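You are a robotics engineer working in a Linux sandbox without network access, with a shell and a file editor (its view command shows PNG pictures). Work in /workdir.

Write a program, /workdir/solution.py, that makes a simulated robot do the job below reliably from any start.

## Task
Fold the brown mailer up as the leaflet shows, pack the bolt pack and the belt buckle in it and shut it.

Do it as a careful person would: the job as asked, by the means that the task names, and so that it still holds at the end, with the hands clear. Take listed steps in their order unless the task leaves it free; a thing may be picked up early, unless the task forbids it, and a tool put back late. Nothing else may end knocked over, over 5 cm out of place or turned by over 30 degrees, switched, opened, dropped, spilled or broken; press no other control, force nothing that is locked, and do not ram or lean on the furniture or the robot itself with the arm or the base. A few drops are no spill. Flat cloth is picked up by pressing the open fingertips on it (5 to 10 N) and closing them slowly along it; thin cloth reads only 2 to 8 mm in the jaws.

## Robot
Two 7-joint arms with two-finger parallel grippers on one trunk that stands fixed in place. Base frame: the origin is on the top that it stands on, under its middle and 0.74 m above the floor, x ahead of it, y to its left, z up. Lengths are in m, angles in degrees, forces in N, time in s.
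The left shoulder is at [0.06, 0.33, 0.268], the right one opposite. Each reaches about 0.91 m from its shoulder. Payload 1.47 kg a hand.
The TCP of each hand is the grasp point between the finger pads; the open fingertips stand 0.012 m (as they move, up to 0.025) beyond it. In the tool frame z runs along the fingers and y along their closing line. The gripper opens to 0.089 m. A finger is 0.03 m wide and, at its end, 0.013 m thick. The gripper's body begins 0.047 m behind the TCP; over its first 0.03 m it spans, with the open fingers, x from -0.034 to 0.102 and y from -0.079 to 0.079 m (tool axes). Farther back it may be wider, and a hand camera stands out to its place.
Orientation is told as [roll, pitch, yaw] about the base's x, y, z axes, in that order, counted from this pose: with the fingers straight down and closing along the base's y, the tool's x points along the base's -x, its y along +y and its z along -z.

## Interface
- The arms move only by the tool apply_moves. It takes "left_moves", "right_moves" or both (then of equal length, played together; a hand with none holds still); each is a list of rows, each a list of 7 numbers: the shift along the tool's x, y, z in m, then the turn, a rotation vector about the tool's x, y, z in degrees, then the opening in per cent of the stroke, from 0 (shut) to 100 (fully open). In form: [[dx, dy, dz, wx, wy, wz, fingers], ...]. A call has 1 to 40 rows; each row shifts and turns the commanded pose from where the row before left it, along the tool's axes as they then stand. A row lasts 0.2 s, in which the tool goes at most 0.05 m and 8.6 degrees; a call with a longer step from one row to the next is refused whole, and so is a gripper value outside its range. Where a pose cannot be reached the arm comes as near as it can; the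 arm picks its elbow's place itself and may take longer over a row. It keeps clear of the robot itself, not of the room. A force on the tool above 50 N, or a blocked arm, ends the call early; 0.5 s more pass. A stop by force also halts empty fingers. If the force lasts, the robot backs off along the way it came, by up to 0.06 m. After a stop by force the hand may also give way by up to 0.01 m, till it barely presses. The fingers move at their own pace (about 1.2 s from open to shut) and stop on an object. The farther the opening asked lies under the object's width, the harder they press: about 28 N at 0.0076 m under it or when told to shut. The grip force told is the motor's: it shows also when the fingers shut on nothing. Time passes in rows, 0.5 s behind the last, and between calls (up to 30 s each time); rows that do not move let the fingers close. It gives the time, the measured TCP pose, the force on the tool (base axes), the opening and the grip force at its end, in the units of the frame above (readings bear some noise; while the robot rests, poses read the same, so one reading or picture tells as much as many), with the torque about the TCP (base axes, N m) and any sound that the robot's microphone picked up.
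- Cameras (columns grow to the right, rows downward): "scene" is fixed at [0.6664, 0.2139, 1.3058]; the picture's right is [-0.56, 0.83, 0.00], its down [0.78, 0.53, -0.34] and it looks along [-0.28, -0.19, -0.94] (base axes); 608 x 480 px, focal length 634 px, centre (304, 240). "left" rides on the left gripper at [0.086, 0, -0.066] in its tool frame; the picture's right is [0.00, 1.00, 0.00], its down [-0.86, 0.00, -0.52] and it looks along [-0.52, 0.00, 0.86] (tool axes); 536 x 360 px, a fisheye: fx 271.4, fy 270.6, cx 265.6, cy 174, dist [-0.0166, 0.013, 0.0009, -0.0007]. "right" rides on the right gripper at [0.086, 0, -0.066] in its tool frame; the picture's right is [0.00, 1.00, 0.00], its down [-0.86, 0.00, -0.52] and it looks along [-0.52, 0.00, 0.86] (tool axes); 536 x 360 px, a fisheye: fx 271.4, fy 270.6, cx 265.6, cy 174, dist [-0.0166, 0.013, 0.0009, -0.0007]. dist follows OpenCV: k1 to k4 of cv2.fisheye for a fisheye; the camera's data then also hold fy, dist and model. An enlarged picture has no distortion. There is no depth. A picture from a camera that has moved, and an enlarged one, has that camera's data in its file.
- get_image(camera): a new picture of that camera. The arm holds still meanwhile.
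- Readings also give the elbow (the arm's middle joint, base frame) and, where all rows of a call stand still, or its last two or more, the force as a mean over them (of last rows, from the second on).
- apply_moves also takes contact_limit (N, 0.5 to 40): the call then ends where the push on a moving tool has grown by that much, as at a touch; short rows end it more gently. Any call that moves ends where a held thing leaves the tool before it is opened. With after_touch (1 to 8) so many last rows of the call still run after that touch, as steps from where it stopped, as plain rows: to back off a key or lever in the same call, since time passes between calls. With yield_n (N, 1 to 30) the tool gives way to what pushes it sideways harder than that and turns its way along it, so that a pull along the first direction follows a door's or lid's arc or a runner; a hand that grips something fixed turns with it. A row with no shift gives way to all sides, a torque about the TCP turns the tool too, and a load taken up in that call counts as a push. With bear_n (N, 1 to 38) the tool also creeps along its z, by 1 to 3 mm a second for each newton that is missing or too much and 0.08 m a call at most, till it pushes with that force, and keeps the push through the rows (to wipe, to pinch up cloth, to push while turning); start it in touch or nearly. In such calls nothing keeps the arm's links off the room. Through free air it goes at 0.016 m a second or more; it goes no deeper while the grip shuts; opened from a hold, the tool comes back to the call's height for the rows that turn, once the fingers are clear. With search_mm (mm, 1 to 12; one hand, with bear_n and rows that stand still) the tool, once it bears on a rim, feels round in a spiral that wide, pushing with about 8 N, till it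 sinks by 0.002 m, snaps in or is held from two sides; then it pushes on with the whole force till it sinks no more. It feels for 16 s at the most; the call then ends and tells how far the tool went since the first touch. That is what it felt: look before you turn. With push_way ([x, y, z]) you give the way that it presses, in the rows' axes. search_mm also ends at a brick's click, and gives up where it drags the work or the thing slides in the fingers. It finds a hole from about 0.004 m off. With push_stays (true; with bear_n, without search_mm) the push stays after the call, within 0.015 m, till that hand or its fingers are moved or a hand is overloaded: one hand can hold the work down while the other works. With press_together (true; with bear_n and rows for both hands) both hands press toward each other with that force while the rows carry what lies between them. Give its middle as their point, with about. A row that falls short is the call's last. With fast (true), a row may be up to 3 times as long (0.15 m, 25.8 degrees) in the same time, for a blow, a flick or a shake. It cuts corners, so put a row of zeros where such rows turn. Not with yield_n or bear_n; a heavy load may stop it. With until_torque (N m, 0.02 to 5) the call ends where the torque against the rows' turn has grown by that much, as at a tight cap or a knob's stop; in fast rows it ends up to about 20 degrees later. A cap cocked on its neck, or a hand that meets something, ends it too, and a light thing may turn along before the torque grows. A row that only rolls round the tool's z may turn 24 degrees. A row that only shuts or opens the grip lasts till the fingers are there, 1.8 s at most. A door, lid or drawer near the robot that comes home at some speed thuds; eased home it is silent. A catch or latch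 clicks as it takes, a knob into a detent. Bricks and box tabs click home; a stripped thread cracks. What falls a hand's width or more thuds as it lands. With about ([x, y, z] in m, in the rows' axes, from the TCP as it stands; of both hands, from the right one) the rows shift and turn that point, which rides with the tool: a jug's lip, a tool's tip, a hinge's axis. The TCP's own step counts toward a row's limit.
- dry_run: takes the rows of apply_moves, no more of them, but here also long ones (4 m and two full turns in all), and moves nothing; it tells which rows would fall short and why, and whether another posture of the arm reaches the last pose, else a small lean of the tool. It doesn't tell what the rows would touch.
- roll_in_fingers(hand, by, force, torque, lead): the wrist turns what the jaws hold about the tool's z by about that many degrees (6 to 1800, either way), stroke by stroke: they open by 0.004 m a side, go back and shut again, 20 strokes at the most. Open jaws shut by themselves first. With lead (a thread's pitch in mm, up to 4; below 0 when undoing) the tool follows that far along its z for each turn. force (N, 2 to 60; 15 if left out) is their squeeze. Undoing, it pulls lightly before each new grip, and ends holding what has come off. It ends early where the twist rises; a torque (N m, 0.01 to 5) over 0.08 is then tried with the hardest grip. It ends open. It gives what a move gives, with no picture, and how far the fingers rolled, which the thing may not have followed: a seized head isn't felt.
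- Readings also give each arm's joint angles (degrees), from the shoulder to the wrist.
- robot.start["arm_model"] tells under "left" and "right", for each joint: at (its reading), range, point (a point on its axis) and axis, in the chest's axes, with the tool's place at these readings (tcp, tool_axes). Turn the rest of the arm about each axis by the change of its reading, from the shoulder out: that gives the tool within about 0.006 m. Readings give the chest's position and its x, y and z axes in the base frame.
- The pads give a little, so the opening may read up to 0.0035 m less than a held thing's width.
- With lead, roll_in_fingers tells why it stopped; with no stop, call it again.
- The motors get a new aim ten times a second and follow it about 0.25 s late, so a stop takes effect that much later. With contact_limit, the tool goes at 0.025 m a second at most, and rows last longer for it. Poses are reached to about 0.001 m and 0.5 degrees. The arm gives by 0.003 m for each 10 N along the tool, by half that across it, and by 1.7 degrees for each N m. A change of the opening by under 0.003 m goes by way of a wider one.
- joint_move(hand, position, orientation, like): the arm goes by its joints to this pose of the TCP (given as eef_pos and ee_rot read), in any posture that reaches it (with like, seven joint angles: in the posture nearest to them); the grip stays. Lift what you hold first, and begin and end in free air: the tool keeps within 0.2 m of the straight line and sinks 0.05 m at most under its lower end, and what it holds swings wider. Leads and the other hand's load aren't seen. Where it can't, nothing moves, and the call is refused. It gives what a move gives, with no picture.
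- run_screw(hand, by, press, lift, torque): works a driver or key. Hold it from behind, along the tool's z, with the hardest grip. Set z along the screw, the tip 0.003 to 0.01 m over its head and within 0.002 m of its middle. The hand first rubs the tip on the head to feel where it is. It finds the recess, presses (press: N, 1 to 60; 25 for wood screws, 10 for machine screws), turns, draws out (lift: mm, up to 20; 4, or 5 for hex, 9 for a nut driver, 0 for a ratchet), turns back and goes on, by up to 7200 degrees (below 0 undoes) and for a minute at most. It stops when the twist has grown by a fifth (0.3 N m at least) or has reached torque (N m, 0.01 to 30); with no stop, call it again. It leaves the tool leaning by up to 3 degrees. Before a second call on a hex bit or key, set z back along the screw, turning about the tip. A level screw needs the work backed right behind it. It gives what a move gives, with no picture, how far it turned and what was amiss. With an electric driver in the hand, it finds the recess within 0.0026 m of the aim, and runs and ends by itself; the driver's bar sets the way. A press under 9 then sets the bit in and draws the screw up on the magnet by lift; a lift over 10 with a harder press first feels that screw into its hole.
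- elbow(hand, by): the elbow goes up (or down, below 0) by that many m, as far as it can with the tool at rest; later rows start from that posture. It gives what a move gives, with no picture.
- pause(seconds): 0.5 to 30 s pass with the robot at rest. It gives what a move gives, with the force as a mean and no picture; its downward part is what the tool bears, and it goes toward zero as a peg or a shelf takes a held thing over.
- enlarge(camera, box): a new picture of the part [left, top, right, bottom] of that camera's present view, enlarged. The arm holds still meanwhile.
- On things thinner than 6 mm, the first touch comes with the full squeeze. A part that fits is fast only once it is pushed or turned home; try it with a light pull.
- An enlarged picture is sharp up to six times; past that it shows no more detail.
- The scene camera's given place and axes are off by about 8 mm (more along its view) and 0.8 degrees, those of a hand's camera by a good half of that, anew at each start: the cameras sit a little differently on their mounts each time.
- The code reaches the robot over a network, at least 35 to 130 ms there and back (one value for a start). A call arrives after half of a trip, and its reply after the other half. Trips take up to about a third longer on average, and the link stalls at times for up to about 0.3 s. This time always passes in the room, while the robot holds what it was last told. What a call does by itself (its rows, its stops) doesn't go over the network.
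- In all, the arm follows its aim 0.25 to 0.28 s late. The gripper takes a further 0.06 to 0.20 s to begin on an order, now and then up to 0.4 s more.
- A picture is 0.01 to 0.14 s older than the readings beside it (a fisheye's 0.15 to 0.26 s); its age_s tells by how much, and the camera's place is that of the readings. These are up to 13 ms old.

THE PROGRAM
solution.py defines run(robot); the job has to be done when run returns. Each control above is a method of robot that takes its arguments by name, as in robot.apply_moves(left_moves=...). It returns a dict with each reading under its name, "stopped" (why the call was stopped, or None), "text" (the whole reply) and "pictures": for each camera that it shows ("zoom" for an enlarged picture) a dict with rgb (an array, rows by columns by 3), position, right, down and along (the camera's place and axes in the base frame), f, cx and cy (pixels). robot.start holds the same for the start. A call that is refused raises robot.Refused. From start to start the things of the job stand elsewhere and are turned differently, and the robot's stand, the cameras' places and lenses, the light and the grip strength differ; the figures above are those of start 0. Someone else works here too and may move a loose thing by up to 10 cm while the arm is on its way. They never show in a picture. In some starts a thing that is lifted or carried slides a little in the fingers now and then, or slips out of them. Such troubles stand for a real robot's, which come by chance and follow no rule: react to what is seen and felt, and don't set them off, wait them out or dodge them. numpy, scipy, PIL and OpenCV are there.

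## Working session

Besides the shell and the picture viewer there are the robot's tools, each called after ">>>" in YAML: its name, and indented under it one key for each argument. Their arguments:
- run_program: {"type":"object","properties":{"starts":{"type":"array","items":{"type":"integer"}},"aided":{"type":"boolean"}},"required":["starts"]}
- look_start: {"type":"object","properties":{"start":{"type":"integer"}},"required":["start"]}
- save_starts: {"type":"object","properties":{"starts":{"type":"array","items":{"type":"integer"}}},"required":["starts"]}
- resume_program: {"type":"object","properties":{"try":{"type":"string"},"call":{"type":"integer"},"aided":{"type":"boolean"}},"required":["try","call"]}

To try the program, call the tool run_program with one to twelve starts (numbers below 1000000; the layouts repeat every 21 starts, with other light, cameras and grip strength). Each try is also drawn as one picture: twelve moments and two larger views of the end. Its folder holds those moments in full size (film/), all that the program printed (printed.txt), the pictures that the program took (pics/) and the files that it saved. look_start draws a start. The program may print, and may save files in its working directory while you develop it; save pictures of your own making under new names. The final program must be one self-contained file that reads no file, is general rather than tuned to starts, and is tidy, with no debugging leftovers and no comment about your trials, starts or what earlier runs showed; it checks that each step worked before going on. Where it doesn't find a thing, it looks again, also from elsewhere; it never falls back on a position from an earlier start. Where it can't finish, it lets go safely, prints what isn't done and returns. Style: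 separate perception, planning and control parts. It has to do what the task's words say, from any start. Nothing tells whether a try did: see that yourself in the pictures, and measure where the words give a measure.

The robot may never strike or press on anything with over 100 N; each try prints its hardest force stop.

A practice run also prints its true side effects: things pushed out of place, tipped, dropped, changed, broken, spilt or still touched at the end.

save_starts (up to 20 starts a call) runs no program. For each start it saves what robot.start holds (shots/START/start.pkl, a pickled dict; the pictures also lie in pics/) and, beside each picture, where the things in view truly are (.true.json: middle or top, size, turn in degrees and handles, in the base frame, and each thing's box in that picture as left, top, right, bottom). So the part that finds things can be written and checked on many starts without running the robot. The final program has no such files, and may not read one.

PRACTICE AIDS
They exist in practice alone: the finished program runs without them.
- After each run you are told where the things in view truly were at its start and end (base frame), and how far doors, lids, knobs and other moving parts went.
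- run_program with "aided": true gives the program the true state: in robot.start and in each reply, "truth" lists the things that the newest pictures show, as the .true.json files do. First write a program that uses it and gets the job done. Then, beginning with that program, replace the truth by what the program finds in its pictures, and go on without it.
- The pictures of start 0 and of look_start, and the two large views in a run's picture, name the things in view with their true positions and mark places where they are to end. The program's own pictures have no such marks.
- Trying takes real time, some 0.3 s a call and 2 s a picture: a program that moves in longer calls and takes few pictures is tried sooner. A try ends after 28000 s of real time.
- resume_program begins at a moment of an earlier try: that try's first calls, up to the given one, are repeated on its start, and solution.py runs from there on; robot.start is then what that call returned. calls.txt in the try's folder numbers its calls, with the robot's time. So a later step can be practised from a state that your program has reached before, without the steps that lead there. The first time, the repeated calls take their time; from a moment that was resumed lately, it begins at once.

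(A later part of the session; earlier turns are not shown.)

```bash
cd /workdir; cat /tmp/a.txt | cut -c1-3000; cat dev/t19.py
```

```text
5 t=651 cpu=103 gap=0.015 pictures r [-75. -14.  -0. 127.  -0.  67. 104.] -> [ 24. -55.  18. 144.  38.  74. 121.] 40 0.4s
 pictures r [ 24. -55.  18. 144.  38.  74. 121.] -> [ 39. -39.   8. 139.   5.  80.  44.] 40 0.0s
 pictures r [ 39. -39.   8. 139.   5.  80.  44.] -> [ 16. -35.  36. 130.  20.  80. 143.] 40 0.1s-picturr0 -picturr0 -picturr0 -picturr0 
 pictures r [ 16. -35.  36. 130.  20.  80. 143.] -> [ 45. -19.  18. 123.   6.  75. -39.] 40 0.0s
 park r [ 45. -19.  18. 123.   6.  75. -39.] -> [  8. -17. -11. 126.  -4.  70.  -1.] 40 0.3s
 pictures l [  16.    5.   20.  114.   -2.   61. -144.] -> [ -4. -51.  36. 137.  27.  88.  20.] 40 0.2s
 pictures l [ -4. -51.  36. 137.  27.  88.  20.] -> [  1. -43.  45. 129.  29.  85. 134.] 40 0.0s
 pictures l [  1. -43.  45. 129.  29.  85. 134.] -> [ 15.  -1.  52. 106.   0.  74.  67.] 40 0.0s
 pictures l [ 15.  -1.  52. 106.   0.  74.  67.] -> [ 23. -23.  37. 123.  14.  76. -46.] 40 0.0s
 park l [ 23. -23.  37. 123.  14.  76. -46.] -> [-45. -24.  45. 125.  17.  73.  -8.] 40 0.1s
 pictures r [  8. -17. -11. 126.  -4.  70.  -1.] -> [ 37. -37. -36. 144.  -7.  87. -95.] 40 0.1s
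 park r [ 37. -37. -36. 144.  -7.  87. -95.] -> [  74.  -32.  -54.  125.  -26.   77. -150.] 40 0.1s
 pictures l [-45. -24.  45. 125.  17.  73.  -8.] -> [-14. -44.  43. 145.  12.  89.  89.] 40 0.1s
 park l [-14. -44.  43. 145.  12.  89.  89.] -> [-45. -24.  45. 125.  17.  73.  -8.] 40 0.1s
 pictures r [  74.  -32.  -54.  125.  -26.   77. -150.] -> [  86.  -33.  -73.  132.    9.   80. -117.] 40 0.1s
 drag r [  86.  -33.  -73.  132.    9.   80. -117.] -> [ -49.  -42.   66.  149. -135.  -61.   81.] 33 0.9sdrag -0.125 
 pictures r [ -50.  -46.   74.  149. -127.  -60.  115.] -> [ -39.   -5.   40.  125. -143.  -70.  124.] 40 0.1s
 reach_front_wall r [ -39.   -5.   40.  125. -143.  -70.  124.] -> [-21.  69.  35.  75.  29. 108. -43.] 37 1.2s
 pictures r [  2.   2.  32. 128.  10.  53. -22.] -> [  2. -35.   5. 147.  37.  75. -46.] 40 0.1s
 park r [  2. -35.   5. 147.  37.  75. -46.] -> [-12. -17.   7. 126.   2.  70.  -6.] 40 0.1s
 take_hold l [-45. -24.  45. 125.  17.  73.  -8.] -> [ 63.  24.  -2. 102.  -2.  59. -68.] 14 2.8stake_hold:l=14 shift 0 (0.06, -0.05) 
 pictures r [-12. -17.   7. 126.   2.  70.  -6.] -> [-15. -40.  34. 135.  33.  80.  87.] 40 0.1s
 raise_back_wall r [-15. -40.  34. 135.  33.  80.  87.] -> [-29.  72.  39.  77.  35.  94. -41.] 39 0.3s
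 pictures r [-50.  63.  50. 101.  27.  89. -95.] -> [ -41.  -26.   25.  145.   48.   89. -135.] 40 0.2s
 park l [  47.   -5.   23.  140.   -2.   41. -168.] -> [-57. -25.  45. 126.  18.  73. -20.] 40 2.0s
 pictures r [ -41.  -26.   25.  145.   48.   89. -135.] -> [ -41.  -26.   25.  145.   48.   89. -135.] 40 0.1s
 park r [ -41.  -26.   25.  145.   48.   89. -135.] -> [-70. -32.  54. 125.  26.  76. -27.] 40 0.1s
 take_hold l [-57. -25.  45. 126.  18.  73. -20.] -> [ -27.  -30.   87.  135. -130.  -33.  -35.] 23 0.5s
 pictures r [-70. -32.  54. 125.  26.  76. -27.] -> [ -41.  -26.   25.  145.   48.   89. -135.] 40 0.1s
 f
# kinematic dry run of the whole job on saved starts
exec(open("/workdir/dev/off.py").read()); exec(open("/workdir/dev/fake.py").read()); import time,io,contextlib
from multiprocessing import Pool
def one(s):
    global table_edge,fit,search,locate_mailer,locate_item,best_postures
    R=Fake(s,physics=False); r=start(s); T={n:truth(r,n) for n in('brown mailer','bolt pack','belt buckle')}; buf=io.StringIO(); seen=set(); t0=time.time(); low={}
    for n in T:
        if T[n] is None: T[n]={'centre':[.2,.38 if 'buck' in n else -.25],'yaw':30}
    def put(b,n):
        if n not in seen: b.put(Frame(*T[n]['centre'][:2],T[n]['yaw'])); seen.add(n)
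        return True
    table_edge=lambda p,a,o:CORNER[s%21][a]; fit=lambda *a,**k:1; search=lambda m,*a:put(m,'brown mailer'); locate_mailer=lambda *a:True; locate_item=lambda it,*a:put(it,it.name)
    Eyes.picture=lambda e,a:None; Arms.feel=lambda *a:None; Arms.opening=lambda a,h:max(.003,a.reply[h+'_gripper_width']) if a.reply[h+'_gripper_width']<.03 else .03
    _am=R.apply_moves
    def am(**k):
        o=_am(**k); o['text']='heard: click, click'
        if k.get('contact_limit')==2.: o['stopped']='changed by as much'
        return o
    R.apply_moves=am
    def prep(a,arm,*st,**k):
        who=sys._getframe(1).f_code.co_name
        q0=a.joints(arm); t1=time.time()
        try: o=_prep(a,arm,*st,**k)
        except NoWay:
            print('-'+who[:6]+arm[0]+'%.0f'%(time.time()-t1),end=' ')
            if who=='park': print(np.round(q0))
            if who not in('pictures','prepare_past','drag','park'): why(a.room,arm,sum(st[0].values(),[]),a.joints(arm),a.joints(OTHER[arm]))
            raise
        c=comfort(a.room,arm,follow(arm,a.joints(arm),sum(o.values(),[]))[0],a.joints(OTHER[arm]),k.get('at',AT_WORK))[0]
        if os.environ.get('V') and arm[0] in os.environ['V']: print('\n',who,arm[0],np.round(q0),'->',np.round(a.joints(arm)),'%.0f %.1fs'%(1000*c,time.time()-t1),end='')
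        if c<.015: print('%s:%s=%.0f'%(who,arm[0],1000*c),end=' ')
        if who=='prepare_past': f=sys._getframe(2).f_locals; print(*(('PICK',arm[0],f['lean'],f['way'],'box' if f['packed'] else 'spot') if 'lean' in f else ('SHOVE',arm[0])),end=' ')
        if who=='drag': print('drag',sys._getframe(1).f_locals['u'],end=' ')
        if who=='take_hold' and not low: low[1]=1; print('shift',sys._getframe(1).f_locals['self'].shift,sys._getframe(1).f_locals['self'].bulge,end=' ')
        return o
    Arms.prepare=prep
    import copy
    P=[]; _ri=Route.__init__
    def ri(r,room,arm,a,b,other,at=0):
        t1=time.time(); _ri(r,room,arm,a,b,other,at); f=sys._getframe(1); names=[]
        while f: names.append(f.f_code.co_name); f=f.f_back
        P.append(dict(s=s,room=copy.deepcopy(room.__dict__),arm=arm,a=a,b=b,other=other,w=r.waypoints,t=time.time()-t1,who=[n for n in names if n not in('go_to','prepare','prep')][:2]))
    Route.__init__=ri
    with contextlib.redirect_stdout(buf): run(R)
    pickle.dump(P,open('/tmp/routes_%d.pkl'%s,'wb'))
    return '%d t=%.0f cpu=%.0f gap=%.3f '%(s,R.t,time.time()-t0,R.mingap)+buf.getvalue().strip()[:3000 if os.environ.get('V') else 700]
if __name__=='__main__':
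    for o in Pool(2,maxtasksperchild=1).imap(one,eval(sys.argv[1])): print(o,flush=True)
```

```bash
cd /workdir; cat src/f_job.py
```

```text
# ====================================================================== the job

class Job:
    """The steps of the job. The left hand holds the mailer and the right hand folds it."""

    def __init__(self, robot):
        self.arms = Arms(robot, Room())
        self.eyes = Eyes(self.arms)
        self.mailer, self.items = Mailer(), [bolt_pack(), belt_buckle()]
        self.shift, self.bulge = 0., (0, 0)
        self.side = 0          # the side of the mailer that faces the right arm, once it is at a work place
        self.clicks_before = {}    # for each side wall that has been begun
        self.carrier = None    # the arm that has picked an item up
        self.free_half = 1     # the side of the mailer's floor that takes the next item
        self.doubted = np.inf  # where a close look last missed an item; a fresh search that ends there overrules it
        self.hold = None       # while the left hand holds the front wall: its pose for an angle of that wall

    @property
    def room(self):
        return self.arms.room

    @property
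    def box(self):
        return self.mailer.frame

    def steps(self):
        """Each step: its name, the folds to look at again before another try, the method and its arguments."""
        pack, buckle = self.items
        return [('measuring the table', None, self.measure_table),
                ('looking round', None, self.survey),
                ('folding the front wall', None, self.raise_front_wall),
                ('folding the back wall', ['back', 'lid'], self.raise_back_wall),
                ('folding the first ears', [], self.fold_ears, 1),
                ('setting the back wall upright', ['back', 'lid'], self.tilt_lid, True),
                ('locking the first side wall', [], self.roll_wall, 1),
                ('laying the lid back', ['lid'], self.tilt_lid, False),
                ('turning the mailer round', None, self.turn_round, 1),
                ('folding the second ears', [], self.fold_ears, -1),
                ('locking the second side wall', [], self.roll_wall, -1),
                ('folding the tuck flap', ['lid', 'tuck'], self.fold_tuck, -1),
                ('folding the first wing', ['lid', ('wing', -1)], self.fold_wing, -1, False),
                ('turning the mailer back', None, self.turn_round, -1),
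                ('packing the bolt pack', [], self.pack, pack),
                ('packing the belt buckle', [], self.pack, buckle),
                ('folding the second wing', ['lid', ('wing', 1)], self.fold_wing, 1, True),
                ('shutting the lid', ['lid', 'tuck'], self.shut)]

    # ------------------------------------------------------------------ helpers

    def right(self, stroke, *names, **options):
        for name in names:
            self.arms.move('right', stroke[name], **options)

    def pinch(self, stroke, what):
        """Goes the stroke's approach and shuts the right hand on a single layer of card."""
        self.right(stroke, 'approach')
        self.arms.grip('right', 0)
        self.arms.feel('right', what, .0015, .006)

    def mind(self):
        """Has the arms keep clear of the mailer as it stands now."""
        placed, finished = self.mailer.placements(), ('outer', -1) in self.mailer.fixed
        self.room.work = [('tray', self.box.axes, self.box.origin, TRAY if finished else OPEN_TRAY)]
        self.room.work += [('lid', *placed[i], self.mailer.slabs[i].bounds) for i in self.mailer.branch('lid')]

    def look(self, *folds):
        """Sees where the mailer is, and how the named folds stand."""
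        self.mind()
        azimuth = self.box.yaw + {1: -20, -1: 200}[self.side] if self.side else -45
        self.eyes.find_mailer(self.mailer, azimuth, folds)
        self.mind()

    def check(self, folds):
        """`folds` gives the angle that each fold should have now and the least that will do."""
        for key, (angle, _) in folds.items():
            self.mailer[key] = angle
        self.look(*folds)
        for key, (_, least) in folds.items():
            if self.mailer[key] < least:
                raise Trouble(f'the {key if isinstance(key, str) else key[0]} panel stands at {self.mailer[key]:.0f} degrees')

    def take_hold(self, side, aside=0., **grip):
        """Has the left hand hold the mailer by its front wall, upright, at the work place for this side or `aside` of it.

        Where the left hand cannot fetch the mailer, the right hand brings it."""
        goal = work_place(self.room, side, self.shift + aside)
        for _ in range(7):
            by = wrap(goal.yaw - self.box.yaw)
            there = np.linalg.norm(goal.origin - self.box.origin) < (.02 if self.hold else .01) and abs(by) < (7 if self.hold else 4)
            if self.hold and self.hold.keywords == grip and there and self.arms.opening('left') > .0015:
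                return
            if self.hold:
                self.let_go()
                self.look('front')
                continue
            frames = [self.box] + ([] if there else slide(self.box, goal, by, (0, 0) if self.side else self.bulge))
            frames, angle = [frame.mirrored(side) for frame in frames], min(self.mailer['front'], 86)
            self.arms.park('right')
            try:
                arm, stroke = 'left', self.arms.prepare('left', carry_stroke(frames, angle, grip), margin=.005 if there else .012)
            except NoWay:
                self.arms.park('left')
                arm, stroke = 'right', self.arms.prepare('right', carry_stroke(frames, angle, grip | dict(u=.035, lean=0)), either_way=True)
            try:
                self.arms.reach(arm, stroke['approach'])
                self.arms.grip(arm, 0)
                self.arms.feel(arm, 'the front wall', .0015, .006)
                self.arms.move(arm, stroke['carry'], step=.02, carrying=True)
                self.mailer.put(frames[-1])
                self.mailer['front'], self.side = 90, side
                if arm == 'left':
                    self.hold = partial(holder, frames[-1], **grip)
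                else:
                    self.arms.move(arm, stroke['leave'], step=.02)
                    self.mailer['front'] = angle
            except Trouble as trouble:
                print(trouble)
                self.arms.withdraw(arm)
                self.arms.park(arm)
            self.look('front')
        raise Trouble('the mailer does not come to its work place')

    def recover(self):
        """After trouble, sets down what a hand carries and takes the hands out of the work; the holding hand stays."""
        carrier, self.carrier = self.carrier, None
        for arm in ('right',) if self.hold else ('right', 'left'):
            hand = self.arms.aim[arm]
            if arm == carrier and self.arms.opening(arm) > .01:
                with suppress(Trouble):
                    self.arms.move(arm, [hand.shifted((.025 - hand.p[2]) * UP)], step=.005, contact_limit=4.)
                self.arms.withdraw(arm)
            elif hand.p[2] < .1 or self.room.depth_in_work(hand.p) > -.04:
                self.arms.withdraw(arm)
        if self.side and not self.hold:
            with suppress(NoWay):
                self.arms.park('left')

    def let_go(self):
        if self.hold:
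            hold, self.hold = self.hold, None
            self.arms.move('left', [hold(87)])
            self.arms.grip('left', .056)
            self.mailer['front'] = 90 if self.mailer.fixed else 65
            self.arms.move('left', [self.arms.aim['left'].backed(.08)], step=.02)
            self.arms.park('left')

    # ------------------------------------------------------------------ steps

    def measure_table(self):
        """Measures the right camera and the table, which tells where the shelf is. Till then the left arm keeps still."""
        pictures = list(islice(self.eyes.pictures('right', (.2, .22, 0), [(-90, 45), (-110, 45), (-70, 40), (-90, 32)], .52), 1))
        pictures += self.eyes.calibrate('right', self.mailer)
        self.arms.room = Room(table_edge(pictures, 0, np.arange(-.4, .36, .004)), table_edge(pictures, 1, np.arange(.12, .3, .002)))

    def survey(self):
        """Measures the left camera and finds the things to be packed."""
        self.arms.park('right')
        self.arms.leave_shelf()
        self.eyes.calibrate('left', self.mailer)
        for item, y in zip(self.items, (-.28, .3)):
            if not self.eyes.find_item(item, self.box, (.2, y)):
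                raise Trouble(f'the {item.name} is not found')
        self.arms.park('left')

    def drag(self):
        goal = pinch_place(self.room, self.box)
        for u in (-.125, .125, 0) if abs(wrap(goal.yaw - self.box.yaw)) > 8 else (0, -.125):
            try:
                stroke = self.arms.prepare('right', drag_stroke(self.room, self.box, goal, u), either_way=True, margin=.012)
                break
            except NoWay:
                continue
        else:
            raise NoWay('the right arm does not reach the blank')
        self.right(stroke, 'approach', step=.02)
        if self.arms.move('right', [self.arms.aim['right'].shifted(-.012 * UP)], step=.003, contact_limit=2.):
            sink = self.arms.aim['right'].p - stroke['drag'][0].p - .002 * UP
            self.arms.move('right', [hand.shifted(sink) for hand in stroke['drag']], step=.008, swing=4)
            self.mailer.put(stroke_end(self.box, stroke['drag']))
        self.arms.move('right', [self.arms.aim['right'].backed(.1)], step=.02)

    def reach_front_wall(self):
        """Draws the blank forward and round till a finger can get under its front wall. Gives the stroke that folds it."""
        for _ in range(10):
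            self.look(*['front'] if self.mailer['front'] else [])
            angle = self.mailer['front']
            if self.box.to_base(on_front_wall(.06, 0, .036))[0] > self.room.front + .02 or angle > 25:
                try:
                    strokes = [front_wall_stroke(self.box, skew - self.box.yaw, angle) for skew in (42, 50, 58)]
                    return self.arms.prepare('right', *strokes, margin=.02)
                except NoWay:
                    pass
            self.drag()
        raise Trouble('the blank does not follow the fingers')

    def raise_front_wall(self):
        stroke = self.reach_front_wall()
        self.pinch(stroke, 'the front wall')
        self.mailer['front'] = 40
        self.right(stroke, 'fold', 'ease', 'leave')
        self.check({'front': (72, 50)})
        self.shift, self.bulge = way_round(self.room, self.box, self.items)

    def raise_back_wall(self):
        self.take_hold(1, lean=4)
        stroke = self.arms.prepare('right', back_wall_stroke(self.box, *self.lid_angles()))
        self.pinch(stroke, 'the wing')
        self.right(stroke, 'lift')
        self.arms.move('left', [self.hold(85), self.hold(80)])
        self.right(stroke, 'fold')
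        self.arms.wait(10)
        self.right(stroke, 'ease', 'leave')
        self.arms.move('left', [self.hold(85), self.hold(90)])
        self.mailer['lid'] = -38
        self.check({'back': (84, 70), 'lid': (-38, -90)})

    def fold_ears(self, side):
        self.take_hold(side)
        box = self.box.mirrored(side)
        for out in (-1, 1):
            stroke = self.arms.prepare('right', ear_stroke(box, out))
            self.right(stroke, 'approach', 'fold')
            self.arms.wait(10)
            self.right(stroke, 'leave')
        self.check({('front ear', side): (88, 55), ('back ear', side): (88, 55)})

    def tilt_lid(self, upright):
        """A lid that leans back draws the back wall with it, whose ear then stands too high for the first side wall."""
        self.take_hold(1)
        stroke = self.arms.prepare('right', lid_tilt_stroke(self.box, *self.lid_angles(), upright))
        self.pinch(stroke, 'the wing')
        self.right(stroke, 'fold')
        self.arms.wait(.5 if upright else 8)
        self.right(stroke, 'ease', 'leave')
        self.check({'back': (84, 78), 'lid': (0, -20)} if upright else {'lid': (-38, -90)})

    def roll_wall(self, side):
        self.take_hold(side)
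        stroke = self.arms.prepare('right', side_wall_stroke(self.box.mirrored(side), side in self.clicks_before))
        clicks = self.clicks_before.setdefault(side, self.arms.clicks)
        self.mailer['outer', side], self.mailer['top', side], self.mailer['inner', side] = 55, 60, 40
        self.right(stroke, 'approach', 'lift')
        for _ in range(3):
            self.right(stroke, 'crease', step=.004)
            self.arms.wait(4)
            self.right(stroke, 'ease', 'roll', step=.006)
            if self.arms.opening('right') < .039 and self.arms.force('right')[2] < 9:
                break
            self.arms.move('right', stroke['roll'][::-1] + stroke['ease'][-1:], step=.006)
        else:
            raise Trouble('the side wall does not roll in')
        self.right(stroke, 'squeeze', step=.002)
        self.arms.feel('right', 'the rolled side wall', .006, .013)
        self.right(stroke, 'draw', step=.002)
        self.right(stroke, 'release')
        firm_presses = 0
        for shift in (0, 0, .002, -.002):
            press, leave = ([hand.shifted(self.box.axes @ (side * shift, 0, 0)) for hand in stroke[name]] for name in ('press', 'leave'))
            self.arms.move('right', press, step=.004)
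            firm_presses += self.arms.force('right')[2] > 15
            self.arms.move('right', leave)
            if firm_presses == 2:
                break
        if self.arms.clicks < clicks + 2:
            raise Trouble('the tabs of the side wall have not clicked')
        self.mailer.fix({(name, side): 90 for name in ('outer', 'top', 'inner', 'front ear', 'back ear')} | {'front': 90, 'back': 85})
        self.look()

    def turn_round(self, side):
        """Turns the mailer by a finished side wall, the lid passing outside, till the other side is at hand."""
        self.let_go()
        self.look()
        goal = work_place(self.room, -side, self.shift)
        goal = Frame(max(goal.x, .26), goal.y, goal.yaw)
        by = -side * ((side * (self.box.yaw - goal.yaw) + 90) % 360 - 90)
        stroke = self.arms.prepare('right', turn_stroke(self.box.mirrored(side), slide(self.box, goal, by)), either_way=True)
        self.arms.reach('right', stroke['approach'])
        self.arms.grip('right', 0)
        self.arms.feel('right', 'the side wall', .006, .014)
        self.right(stroke, 'carry', step=.02, swing=7, carrying=True)
        self.right(stroke, 'leave')
        self.mailer.put(goal)
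        self.side = -side
        self.look()

    def lid_angles(self):
        return self.mailer['back'], self.mailer['back'] + self.mailer['lid']

    def fold_tuck(self, side):
        stroke = self.arms.prepare('right', tuck_stroke(self.box.mirrored(side), *self.lid_angles()))
        self.pinch(stroke, 'the tuck flap')
        self.right(stroke, 'fold')
        self.arms.wait(3)
        self.right(stroke, 'ease', 'leave')
        self.check({'tuck': (62, 40)})

    def fold_wing(self, side, last):
        """Folds a wing of the lid so that it stays. After the last one, the lid is tipped forwards."""
        self.take_hold(side, **(OVER_ITEMS if last else {}))
        box = self.box.mirrored(side)
        if self.mailer['wing', side] < 25:
            stroke = self.arms.prepare('right', wing_bend_stroke(box, *self.lid_angles()))
            self.pinch(stroke, 'the wing')
            self.right(stroke, 'fold', 'ease', 'leave')
        stroke = self.arms.prepare('right', wing_squeeze_stroke(box, *self.lid_angles(), last))
        self.right(stroke, 'approach', 'sweep', 'squeeze')
        if last:
            self.let_go()
            self.right(stroke, 'lower')
            self.mailer['lid'] = 29
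        self.arms.wait(10)
        self.right(stroke, 'leave')
        self.check({'lid': (self.mailer['lid'], -90), ('wing', side): (96, 80)})

    def pack(self, item):
        """Lays the item on the mailer's floor. One that lies awkwardly is first brought into easy reach."""
        others = [other for other in self.items if other is not item]
        for _ in range(7):
            found = self.eyes.find_item(item, self.box, item.frame.origin, self.box.origin)
            if found and well_packed(self.box, item):
                self.free_half = -1 if self.box.from_base(item.frame.origin)[0] > 0 else 1
                self.make_room(item)
                return
            if found and not cramped(self.box, item, others) and self.fetch(item, others):
                self.look()
            elif not self.make_room(item):
                if not found or item.level:
                    raise Trouble(f'the {item.name} ' + ('lies where it cannot be gripped' if found else 'is not found'))
                self.shove(item, others)
                self.look()
        raise Trouble(f'the {item.name} does not come to lie in the mailer')

    def make_room(self, item):
        """Slides the mailer away from an item that lies beside it, or else back to its work place. Tells whether it had to."""
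        aside = step_aside(self.room, self.shift, item)
        if np.linalg.norm(work_place(self.room, 1, self.shift + aside).origin - self.box.origin) < .025:
            return False
        self.take_hold(1, aside, **OVER_ITEMS)
        self.let_go()
        self.look()
        return True

    def fetch(self, item, others):
        """Carries the item to its place in the mailer, or else to a free spot. Tells whether an arm could reach it."""
        place = self.box.to_base((self.free_half * (item.size[1] / 2 + .008), 0, 0))
        for arm, stroke, pick in self.hover(item, place, free_spots(self.room, self.box, item, others)):
            if not item.level and not confirm_item(item, self.eyes.picture(arm)):
                doubted, self.doubted = self.doubted, item.frame.origin
                if np.linalg.norm(self.doubted - doubted) > .005:
                    raise Trouble(f'the {item.name} is not seen where it was')
            if self.arms.gets_through(arm, stroke | pick()):
                self.carry(item, arm, stroke | pick())
                return True
        return False

    def hover(self, item, place, spots):
        """Brings a hand over the item in one way after another, each with a stroke to its place or else to a free spot."""
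        arms = sorted(OTHER, key=lambda arm: -abs(SHOULDER[arm][1] - item.frame.y))
        plans = [(arm, 0, way, True) for way in (1, -1) for arm in arms]
        plans += [(arm, lean, way, False) for lean in (0, 20, -20, 35, -35, 50, -50) for arm in arms for way in (1, -1)]
        for arm, lean, way, packed in plans:
            pick, at = pick_stroke(item, lean, way), AT_PACKING if item.level else AT_TABLE
            if not any(self.arms.postures(arm, [whole(pick)], None, at, .006 if packed else .014)):
                continue
            goals = [[Frame(*place[:2], self.box.yaw - 90 * way)]] if packed else \
                    [[Frame(*spot, item.frame.yaw + spin) for spin in (0, 60, -60, 120, -120)] for spot in spots]
            for group in goals:
                strokes = [pick | rest for goal in group for rest in place_strokes(self.room, self.box, item, lean, way, goal, packed)]
                try:
                    stroke = self.arms.prepare_past(arm, strokes, AT_PACKING if packed else at, .014)
                except NoWay:
                    continue
                yield arm, stroke, partial(pick_stroke, item, lean, way)
                break

    def shove(self, item, others):
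        """Pushes an item that cannot be gripped towards a free spot."""
        for strokes, arm in product(shove_strokes(self.room, self.box, item, others), OTHER):
            try:
                stroke = self.arms.prepare_past(arm, strokes, AT_TABLE, .006)
            except NoWay:
                continue
            if self.arms.gets_through(arm, stroke):
                self.arms.move(arm, stroke['down'], step=.004, contact_limit=3.)
                start, short = self.arms.aim[arm].p, self.arms.aim[arm].p - stroke['down'][0].p
                self.arms.move(arm, [hand.shifted(short) for hand in stroke['push']], step=.005, contact_limit=15.)
                item.values[:2] += .7 * (self.arms.aim[arm].p - start)[:2]
                self.arms.move(arm, [self.arms.aim[arm].shifted(stroke['leave'][0].p - stroke['push'][-1].p)])
                return self.arms.park(arm)
        raise NoWay(f'the {item.name} is out of reach')

    def carry(self, item, arm, stroke):
        """Picks the item up and takes it to the goal. If something is in the way there, it is put back."""
        held = f'the {item.name}', item.size[1] - .007, item.size[1] + .004
        self.arms.reach(arm, stroke['approach'] + stroke['down'], 8.)
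        self.arms.grip(arm, 0)
        self.arms.feel(arm, *held)
        self.carrier, start = arm, item.frame
        try:
            self.arms.move(arm, stroke['lift'] + stroke['carry'], step=.02, swing=7, carrying=True)
        finally:
            item.put(stroke_end(start, stroke['down'] + [self.arms.aim[arm]]))
        self.arms.feel(arm, *held)
        self.arms.move(arm, stroke['lower'], step=.004, contact_limit=4.)
        if self.arms.aim[arm].p[2] > stroke['lower'][0].p[2] + .02:
            self.arms.move(arm, stroke['carry'][::-1] + stroke['lift'], step=.02, swing=7)
            self.arms.move(arm, [stroke['down'][0].opened(0.)], step=.004, contact_limit=4.)
            self.arms.grip(arm, stroke['down'][0].width)
            self.arms.move(arm, stroke['approach'][::-1])
            item.put(start)
        else:
            above = (self.arms.aim[arm].p[2] - stroke['lower'][0].p[2]) * UP
            self.arms.move(arm, [hand.shifted(above) for hand in stroke['settle']], step=.003)
            self.arms.grip(arm, stroke['leave'][0].width)
            self.arms.move(arm, stroke['leave'][1:])
        self.carrier = None
        self.arms.park(arm)

    def shut(self):
        stroke = shut_stroke(self.box)
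        _, posture = next(self.arms.postures('right', [whole(stroke)], None, AT_WORK, .004), (0, None))
        stop = self.arms.prepare('left', *backstop_strokes(self.box), clear_of=posture)
        self.arms.move('left', stop['approach'])
        stroke = self.arms.prepare('right', stroke, either_way=True)
        self.right(stroke, 'approach')
        self.right(stroke, 'lead', 'press', step=.004, swing=3)
        self.right(stroke, 'leave')
        propped = self.arms.move('right', stroke['seat'], step=.003, contact_limit=12.)
        self.right(stroke, 'away')
        self.arms.move('left', stop['leave'])
        self.mailer.fix({('wing', 1): 90, ('wing', -1): 90, 'front': 87, 'back': 86})
        self.mailer['lid'] = 92
        self.mind()
        self.arms.park('left')
        if propped:
            raise Trouble('something keeps the lid from going right down')
        self.check({'lid': (92, 86), 'tuck': (87, 62)})
        self.arms.park('right')


def run(robot):
    job = Job(robot)
    steps = job.steps()
    failures = 0
    while steps and failures < 5:
        name, folds, step, *arguments = steps[0]
        try:
            if failures:
                job.recover()
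                if folds is not None:
                    job.look(*folds)
            step(*arguments)
            steps, failures = steps[1:], 0
        except (Trouble, robot.Refused) as trouble:
            print(f'Trouble in {name}: {trouble}')
            failures += 1
    if steps:
        for way_out in (job.recover, job.let_go):
            try:
                way_out()
            except (Trouble, robot.Refused) as trouble:
                print(f'Trouble in letting go: {trouble}')
        print('Not done: ' + ', '.join(name for name, *_ in steps) + '.')
    else:
        print('The mailer is folded, packed and shut.')
```

```bash
cd /workdir; cat dev/t38.py; export OMP_NUM_THREADS=1 OPENBLAS_NUM_THREADS=1; time python3 dev/t38.py "[5,1,3,10]"
```

```text
# packing dry run with given or random item places
exec(open("/workdir/dev/t37.py").read().split("if __name__")[0]); import io,contextlib
def one(a):
    global confirm_item
    (xe,ye),shift,P,B=a; job=setup(xe,ye,shift,14 if ye>.5 else 0); t0=time.time(); buf=io.StringIO()
    for it,v in zip(job.items,(P,B)): it.put(Frame(*v))
    R=job.arms.robot; R.q={'left':np.array([-10,17,60,128,0,80,0.]),'right':np.array([10,-17,-12,128,-4,68,0.])} if 0 else R.q
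    confirm_item=lambda it,*a:True; Eyes.picture=lambda e,a:None; Arms.feel=lambda *a:None; Arms.opening=lambda a,arm:.003; Job.look=lambda s,*a:s.mind(); Eyes.find_item=lambda e,it,box,*a:(setattr(it,'level',CARD*bool((np.abs(box.from_base(it.frame.origin)[:2])<(.09,.056)).all())),True)[1]
    def prep(a,arm,*st,**k):
        who=sys._getframe(1).f_code.co_name
        try: o=_prep(a,arm,*st,**k)
        except NoWay:
            print('-'+who[:4]+arm[0],end=' '); raise
        if who=='take_hold': print('[SLIDE %s %.2f]'%(arm[0],sys._getframe(1).f_locals['goal'].y),end=' ')
        if who=='prepare_past': f=sys._getframe(2).f_locals; print('[%s %d %d %s %.0f]'%(arm[0],f['lean'],f['way'],'box' if f['packed'] else np.round(f['group'][0].origin[:2],2),14) if 'lean' in f else '[SHOVE %s]'%arm[0],end=' ')
        return o
    Arms.prepare=prep
    with contextlib.redirect_stdout(buf):
        try:
            job.arms.room=Room(.37,.54 if ye>.5 else .49); job.mind(); job.arms.park('right'); job.arms.prepare('left',dict(a=[Frame(0,0,0).hand((.4,.1,.4),UP,U,.08)]),either_way=True,at=IN_AIR); job.arms.room=Room(xe,ye); job.mind(); job.arms.park('left')
            for it,u in zip(job.items,(1,-1)): job.pack(it); it.level=CARD; print('|',end=' ')
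        except Trouble as e: print('FAIL',e)
    return '%s %.2f P%s B%s cpu%.0f '%((xe,ye),shift,np.round(P,2),np.round(B,2),time.time()-t0)+buf.getvalue().strip()[:300]
if __name__=='__main__':
    cases=[]
    for s in eval(sys.argv[1]):
        if s<42:
            r=start(s); g=lambda n:(lambda t:(*t['centre'][:2],t['yaw']) if t else (.2,.38,30))(truth(r,n)); cases.append((CORNER[s%21],0,g('bolt pack'),g('belt buckle')))
        elif s>=1000:
            rng=np.random.default_rng(s); xe,ye=CORNER[rng.integers(21)]; W=work_place(Room(xe,ye),1,0); P,B=(.22,-.33,20),(.22,.25,40)
            while 1:
                sd=rng.choice((-1,1)) if s<2000 else 1; q=W.to_base((sd*rng.uniform(.12,.17),rng.uniform(-.1,.04),0))
                if q[0]<xe-.02: break
            if sd>0: P=(*q[:2],rng.uniform(0,360)) if s<2000 else (*W.to_base((rng.uniform(.124,.145),rng.uniform(-.06,-.03),0))[:2],-150+rng.uniform(-15,15))
            else: B=(*q[:2],rng.uniform(0,360))
            cases.append(((xe,ye),0,P,B))
        else:
            rng=np.random.default_rng(s); xe,ye=CORNER[rng.integers(21)]
            while 1:
                P=rng.uniform((.08,-.45,0),(xe-.05,-.17,360)); B=rng.uniform((.04,.17,0),(xe-.05,ye-.06,360))
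                if np.hypot(P[0]-.06,P[1]+.33)>.11 and np.hypot(B[0]-.06,B[1]-.33)>.11 and box_gap(work_place(Room(xe,ye),1,0).from_base((*P[:2],0)),(-.1,-.06,-1),(.1,.06,1))>.045: break
            cases.append(((xe,ye),0,P,B))
    for s,o in zip(eval(sys.argv[1]),Pool(2,maxtasksperchild=1).imap(one,cases)): print(s,o,flush=True)
5 (0.37, 0.39) 0.00 P[  0.24  -0.4  102.  ] B[   0.23    0.22 -164.  ] cpu6 [r 0 1 box 14] | [r 0 1 box 14] |
1 (0.32, 0.39) 0.00 P[   0.2   -0.4 -128. ] B[  0.04   0.19 123.  ] cpu36 [l -20 1 [ 0.26 -0.3 ] 14] [l 0 1 box 14] | [r -20 1 [0.26 0.2 ] 14] [r 0 1 box 14] |
3 (0.32, 0.39) 0.00 P[   0.24   -0.44 -138.  ] B[ 0.11  0.23 22.  ] cpu37 [r 0 1 [ 0.26 -0.3 ] 14] [l 0 1 box 14] | [SHOVE r] [r 0 1 box 14] |
10 (0.37, 0.39) 0.00 P[ 0.19 -0.36 16.  ] B[   0.22    0.33 -168.  ] cpu33 [l 20 1 [ 0.29 -0.36] 14]   !! kin right [ True] -0.002 [ 37. -59. -47. 167. -42.  68. -49.]
[r 0 1 box 14]   !! kin right [ True] -0.002 [ 37. -59. -47. 167. -42.  68. -49.]
  !! kin right [ True] 0.000 [ 36. -59. -47. 168. -43.  67. -49.]
  !! kin right [ True] 0.003 [ 36. -58. -48. 168. -44.  66.
real	1m9.704s
user	1m49.108s
sys	0m2.992s
```

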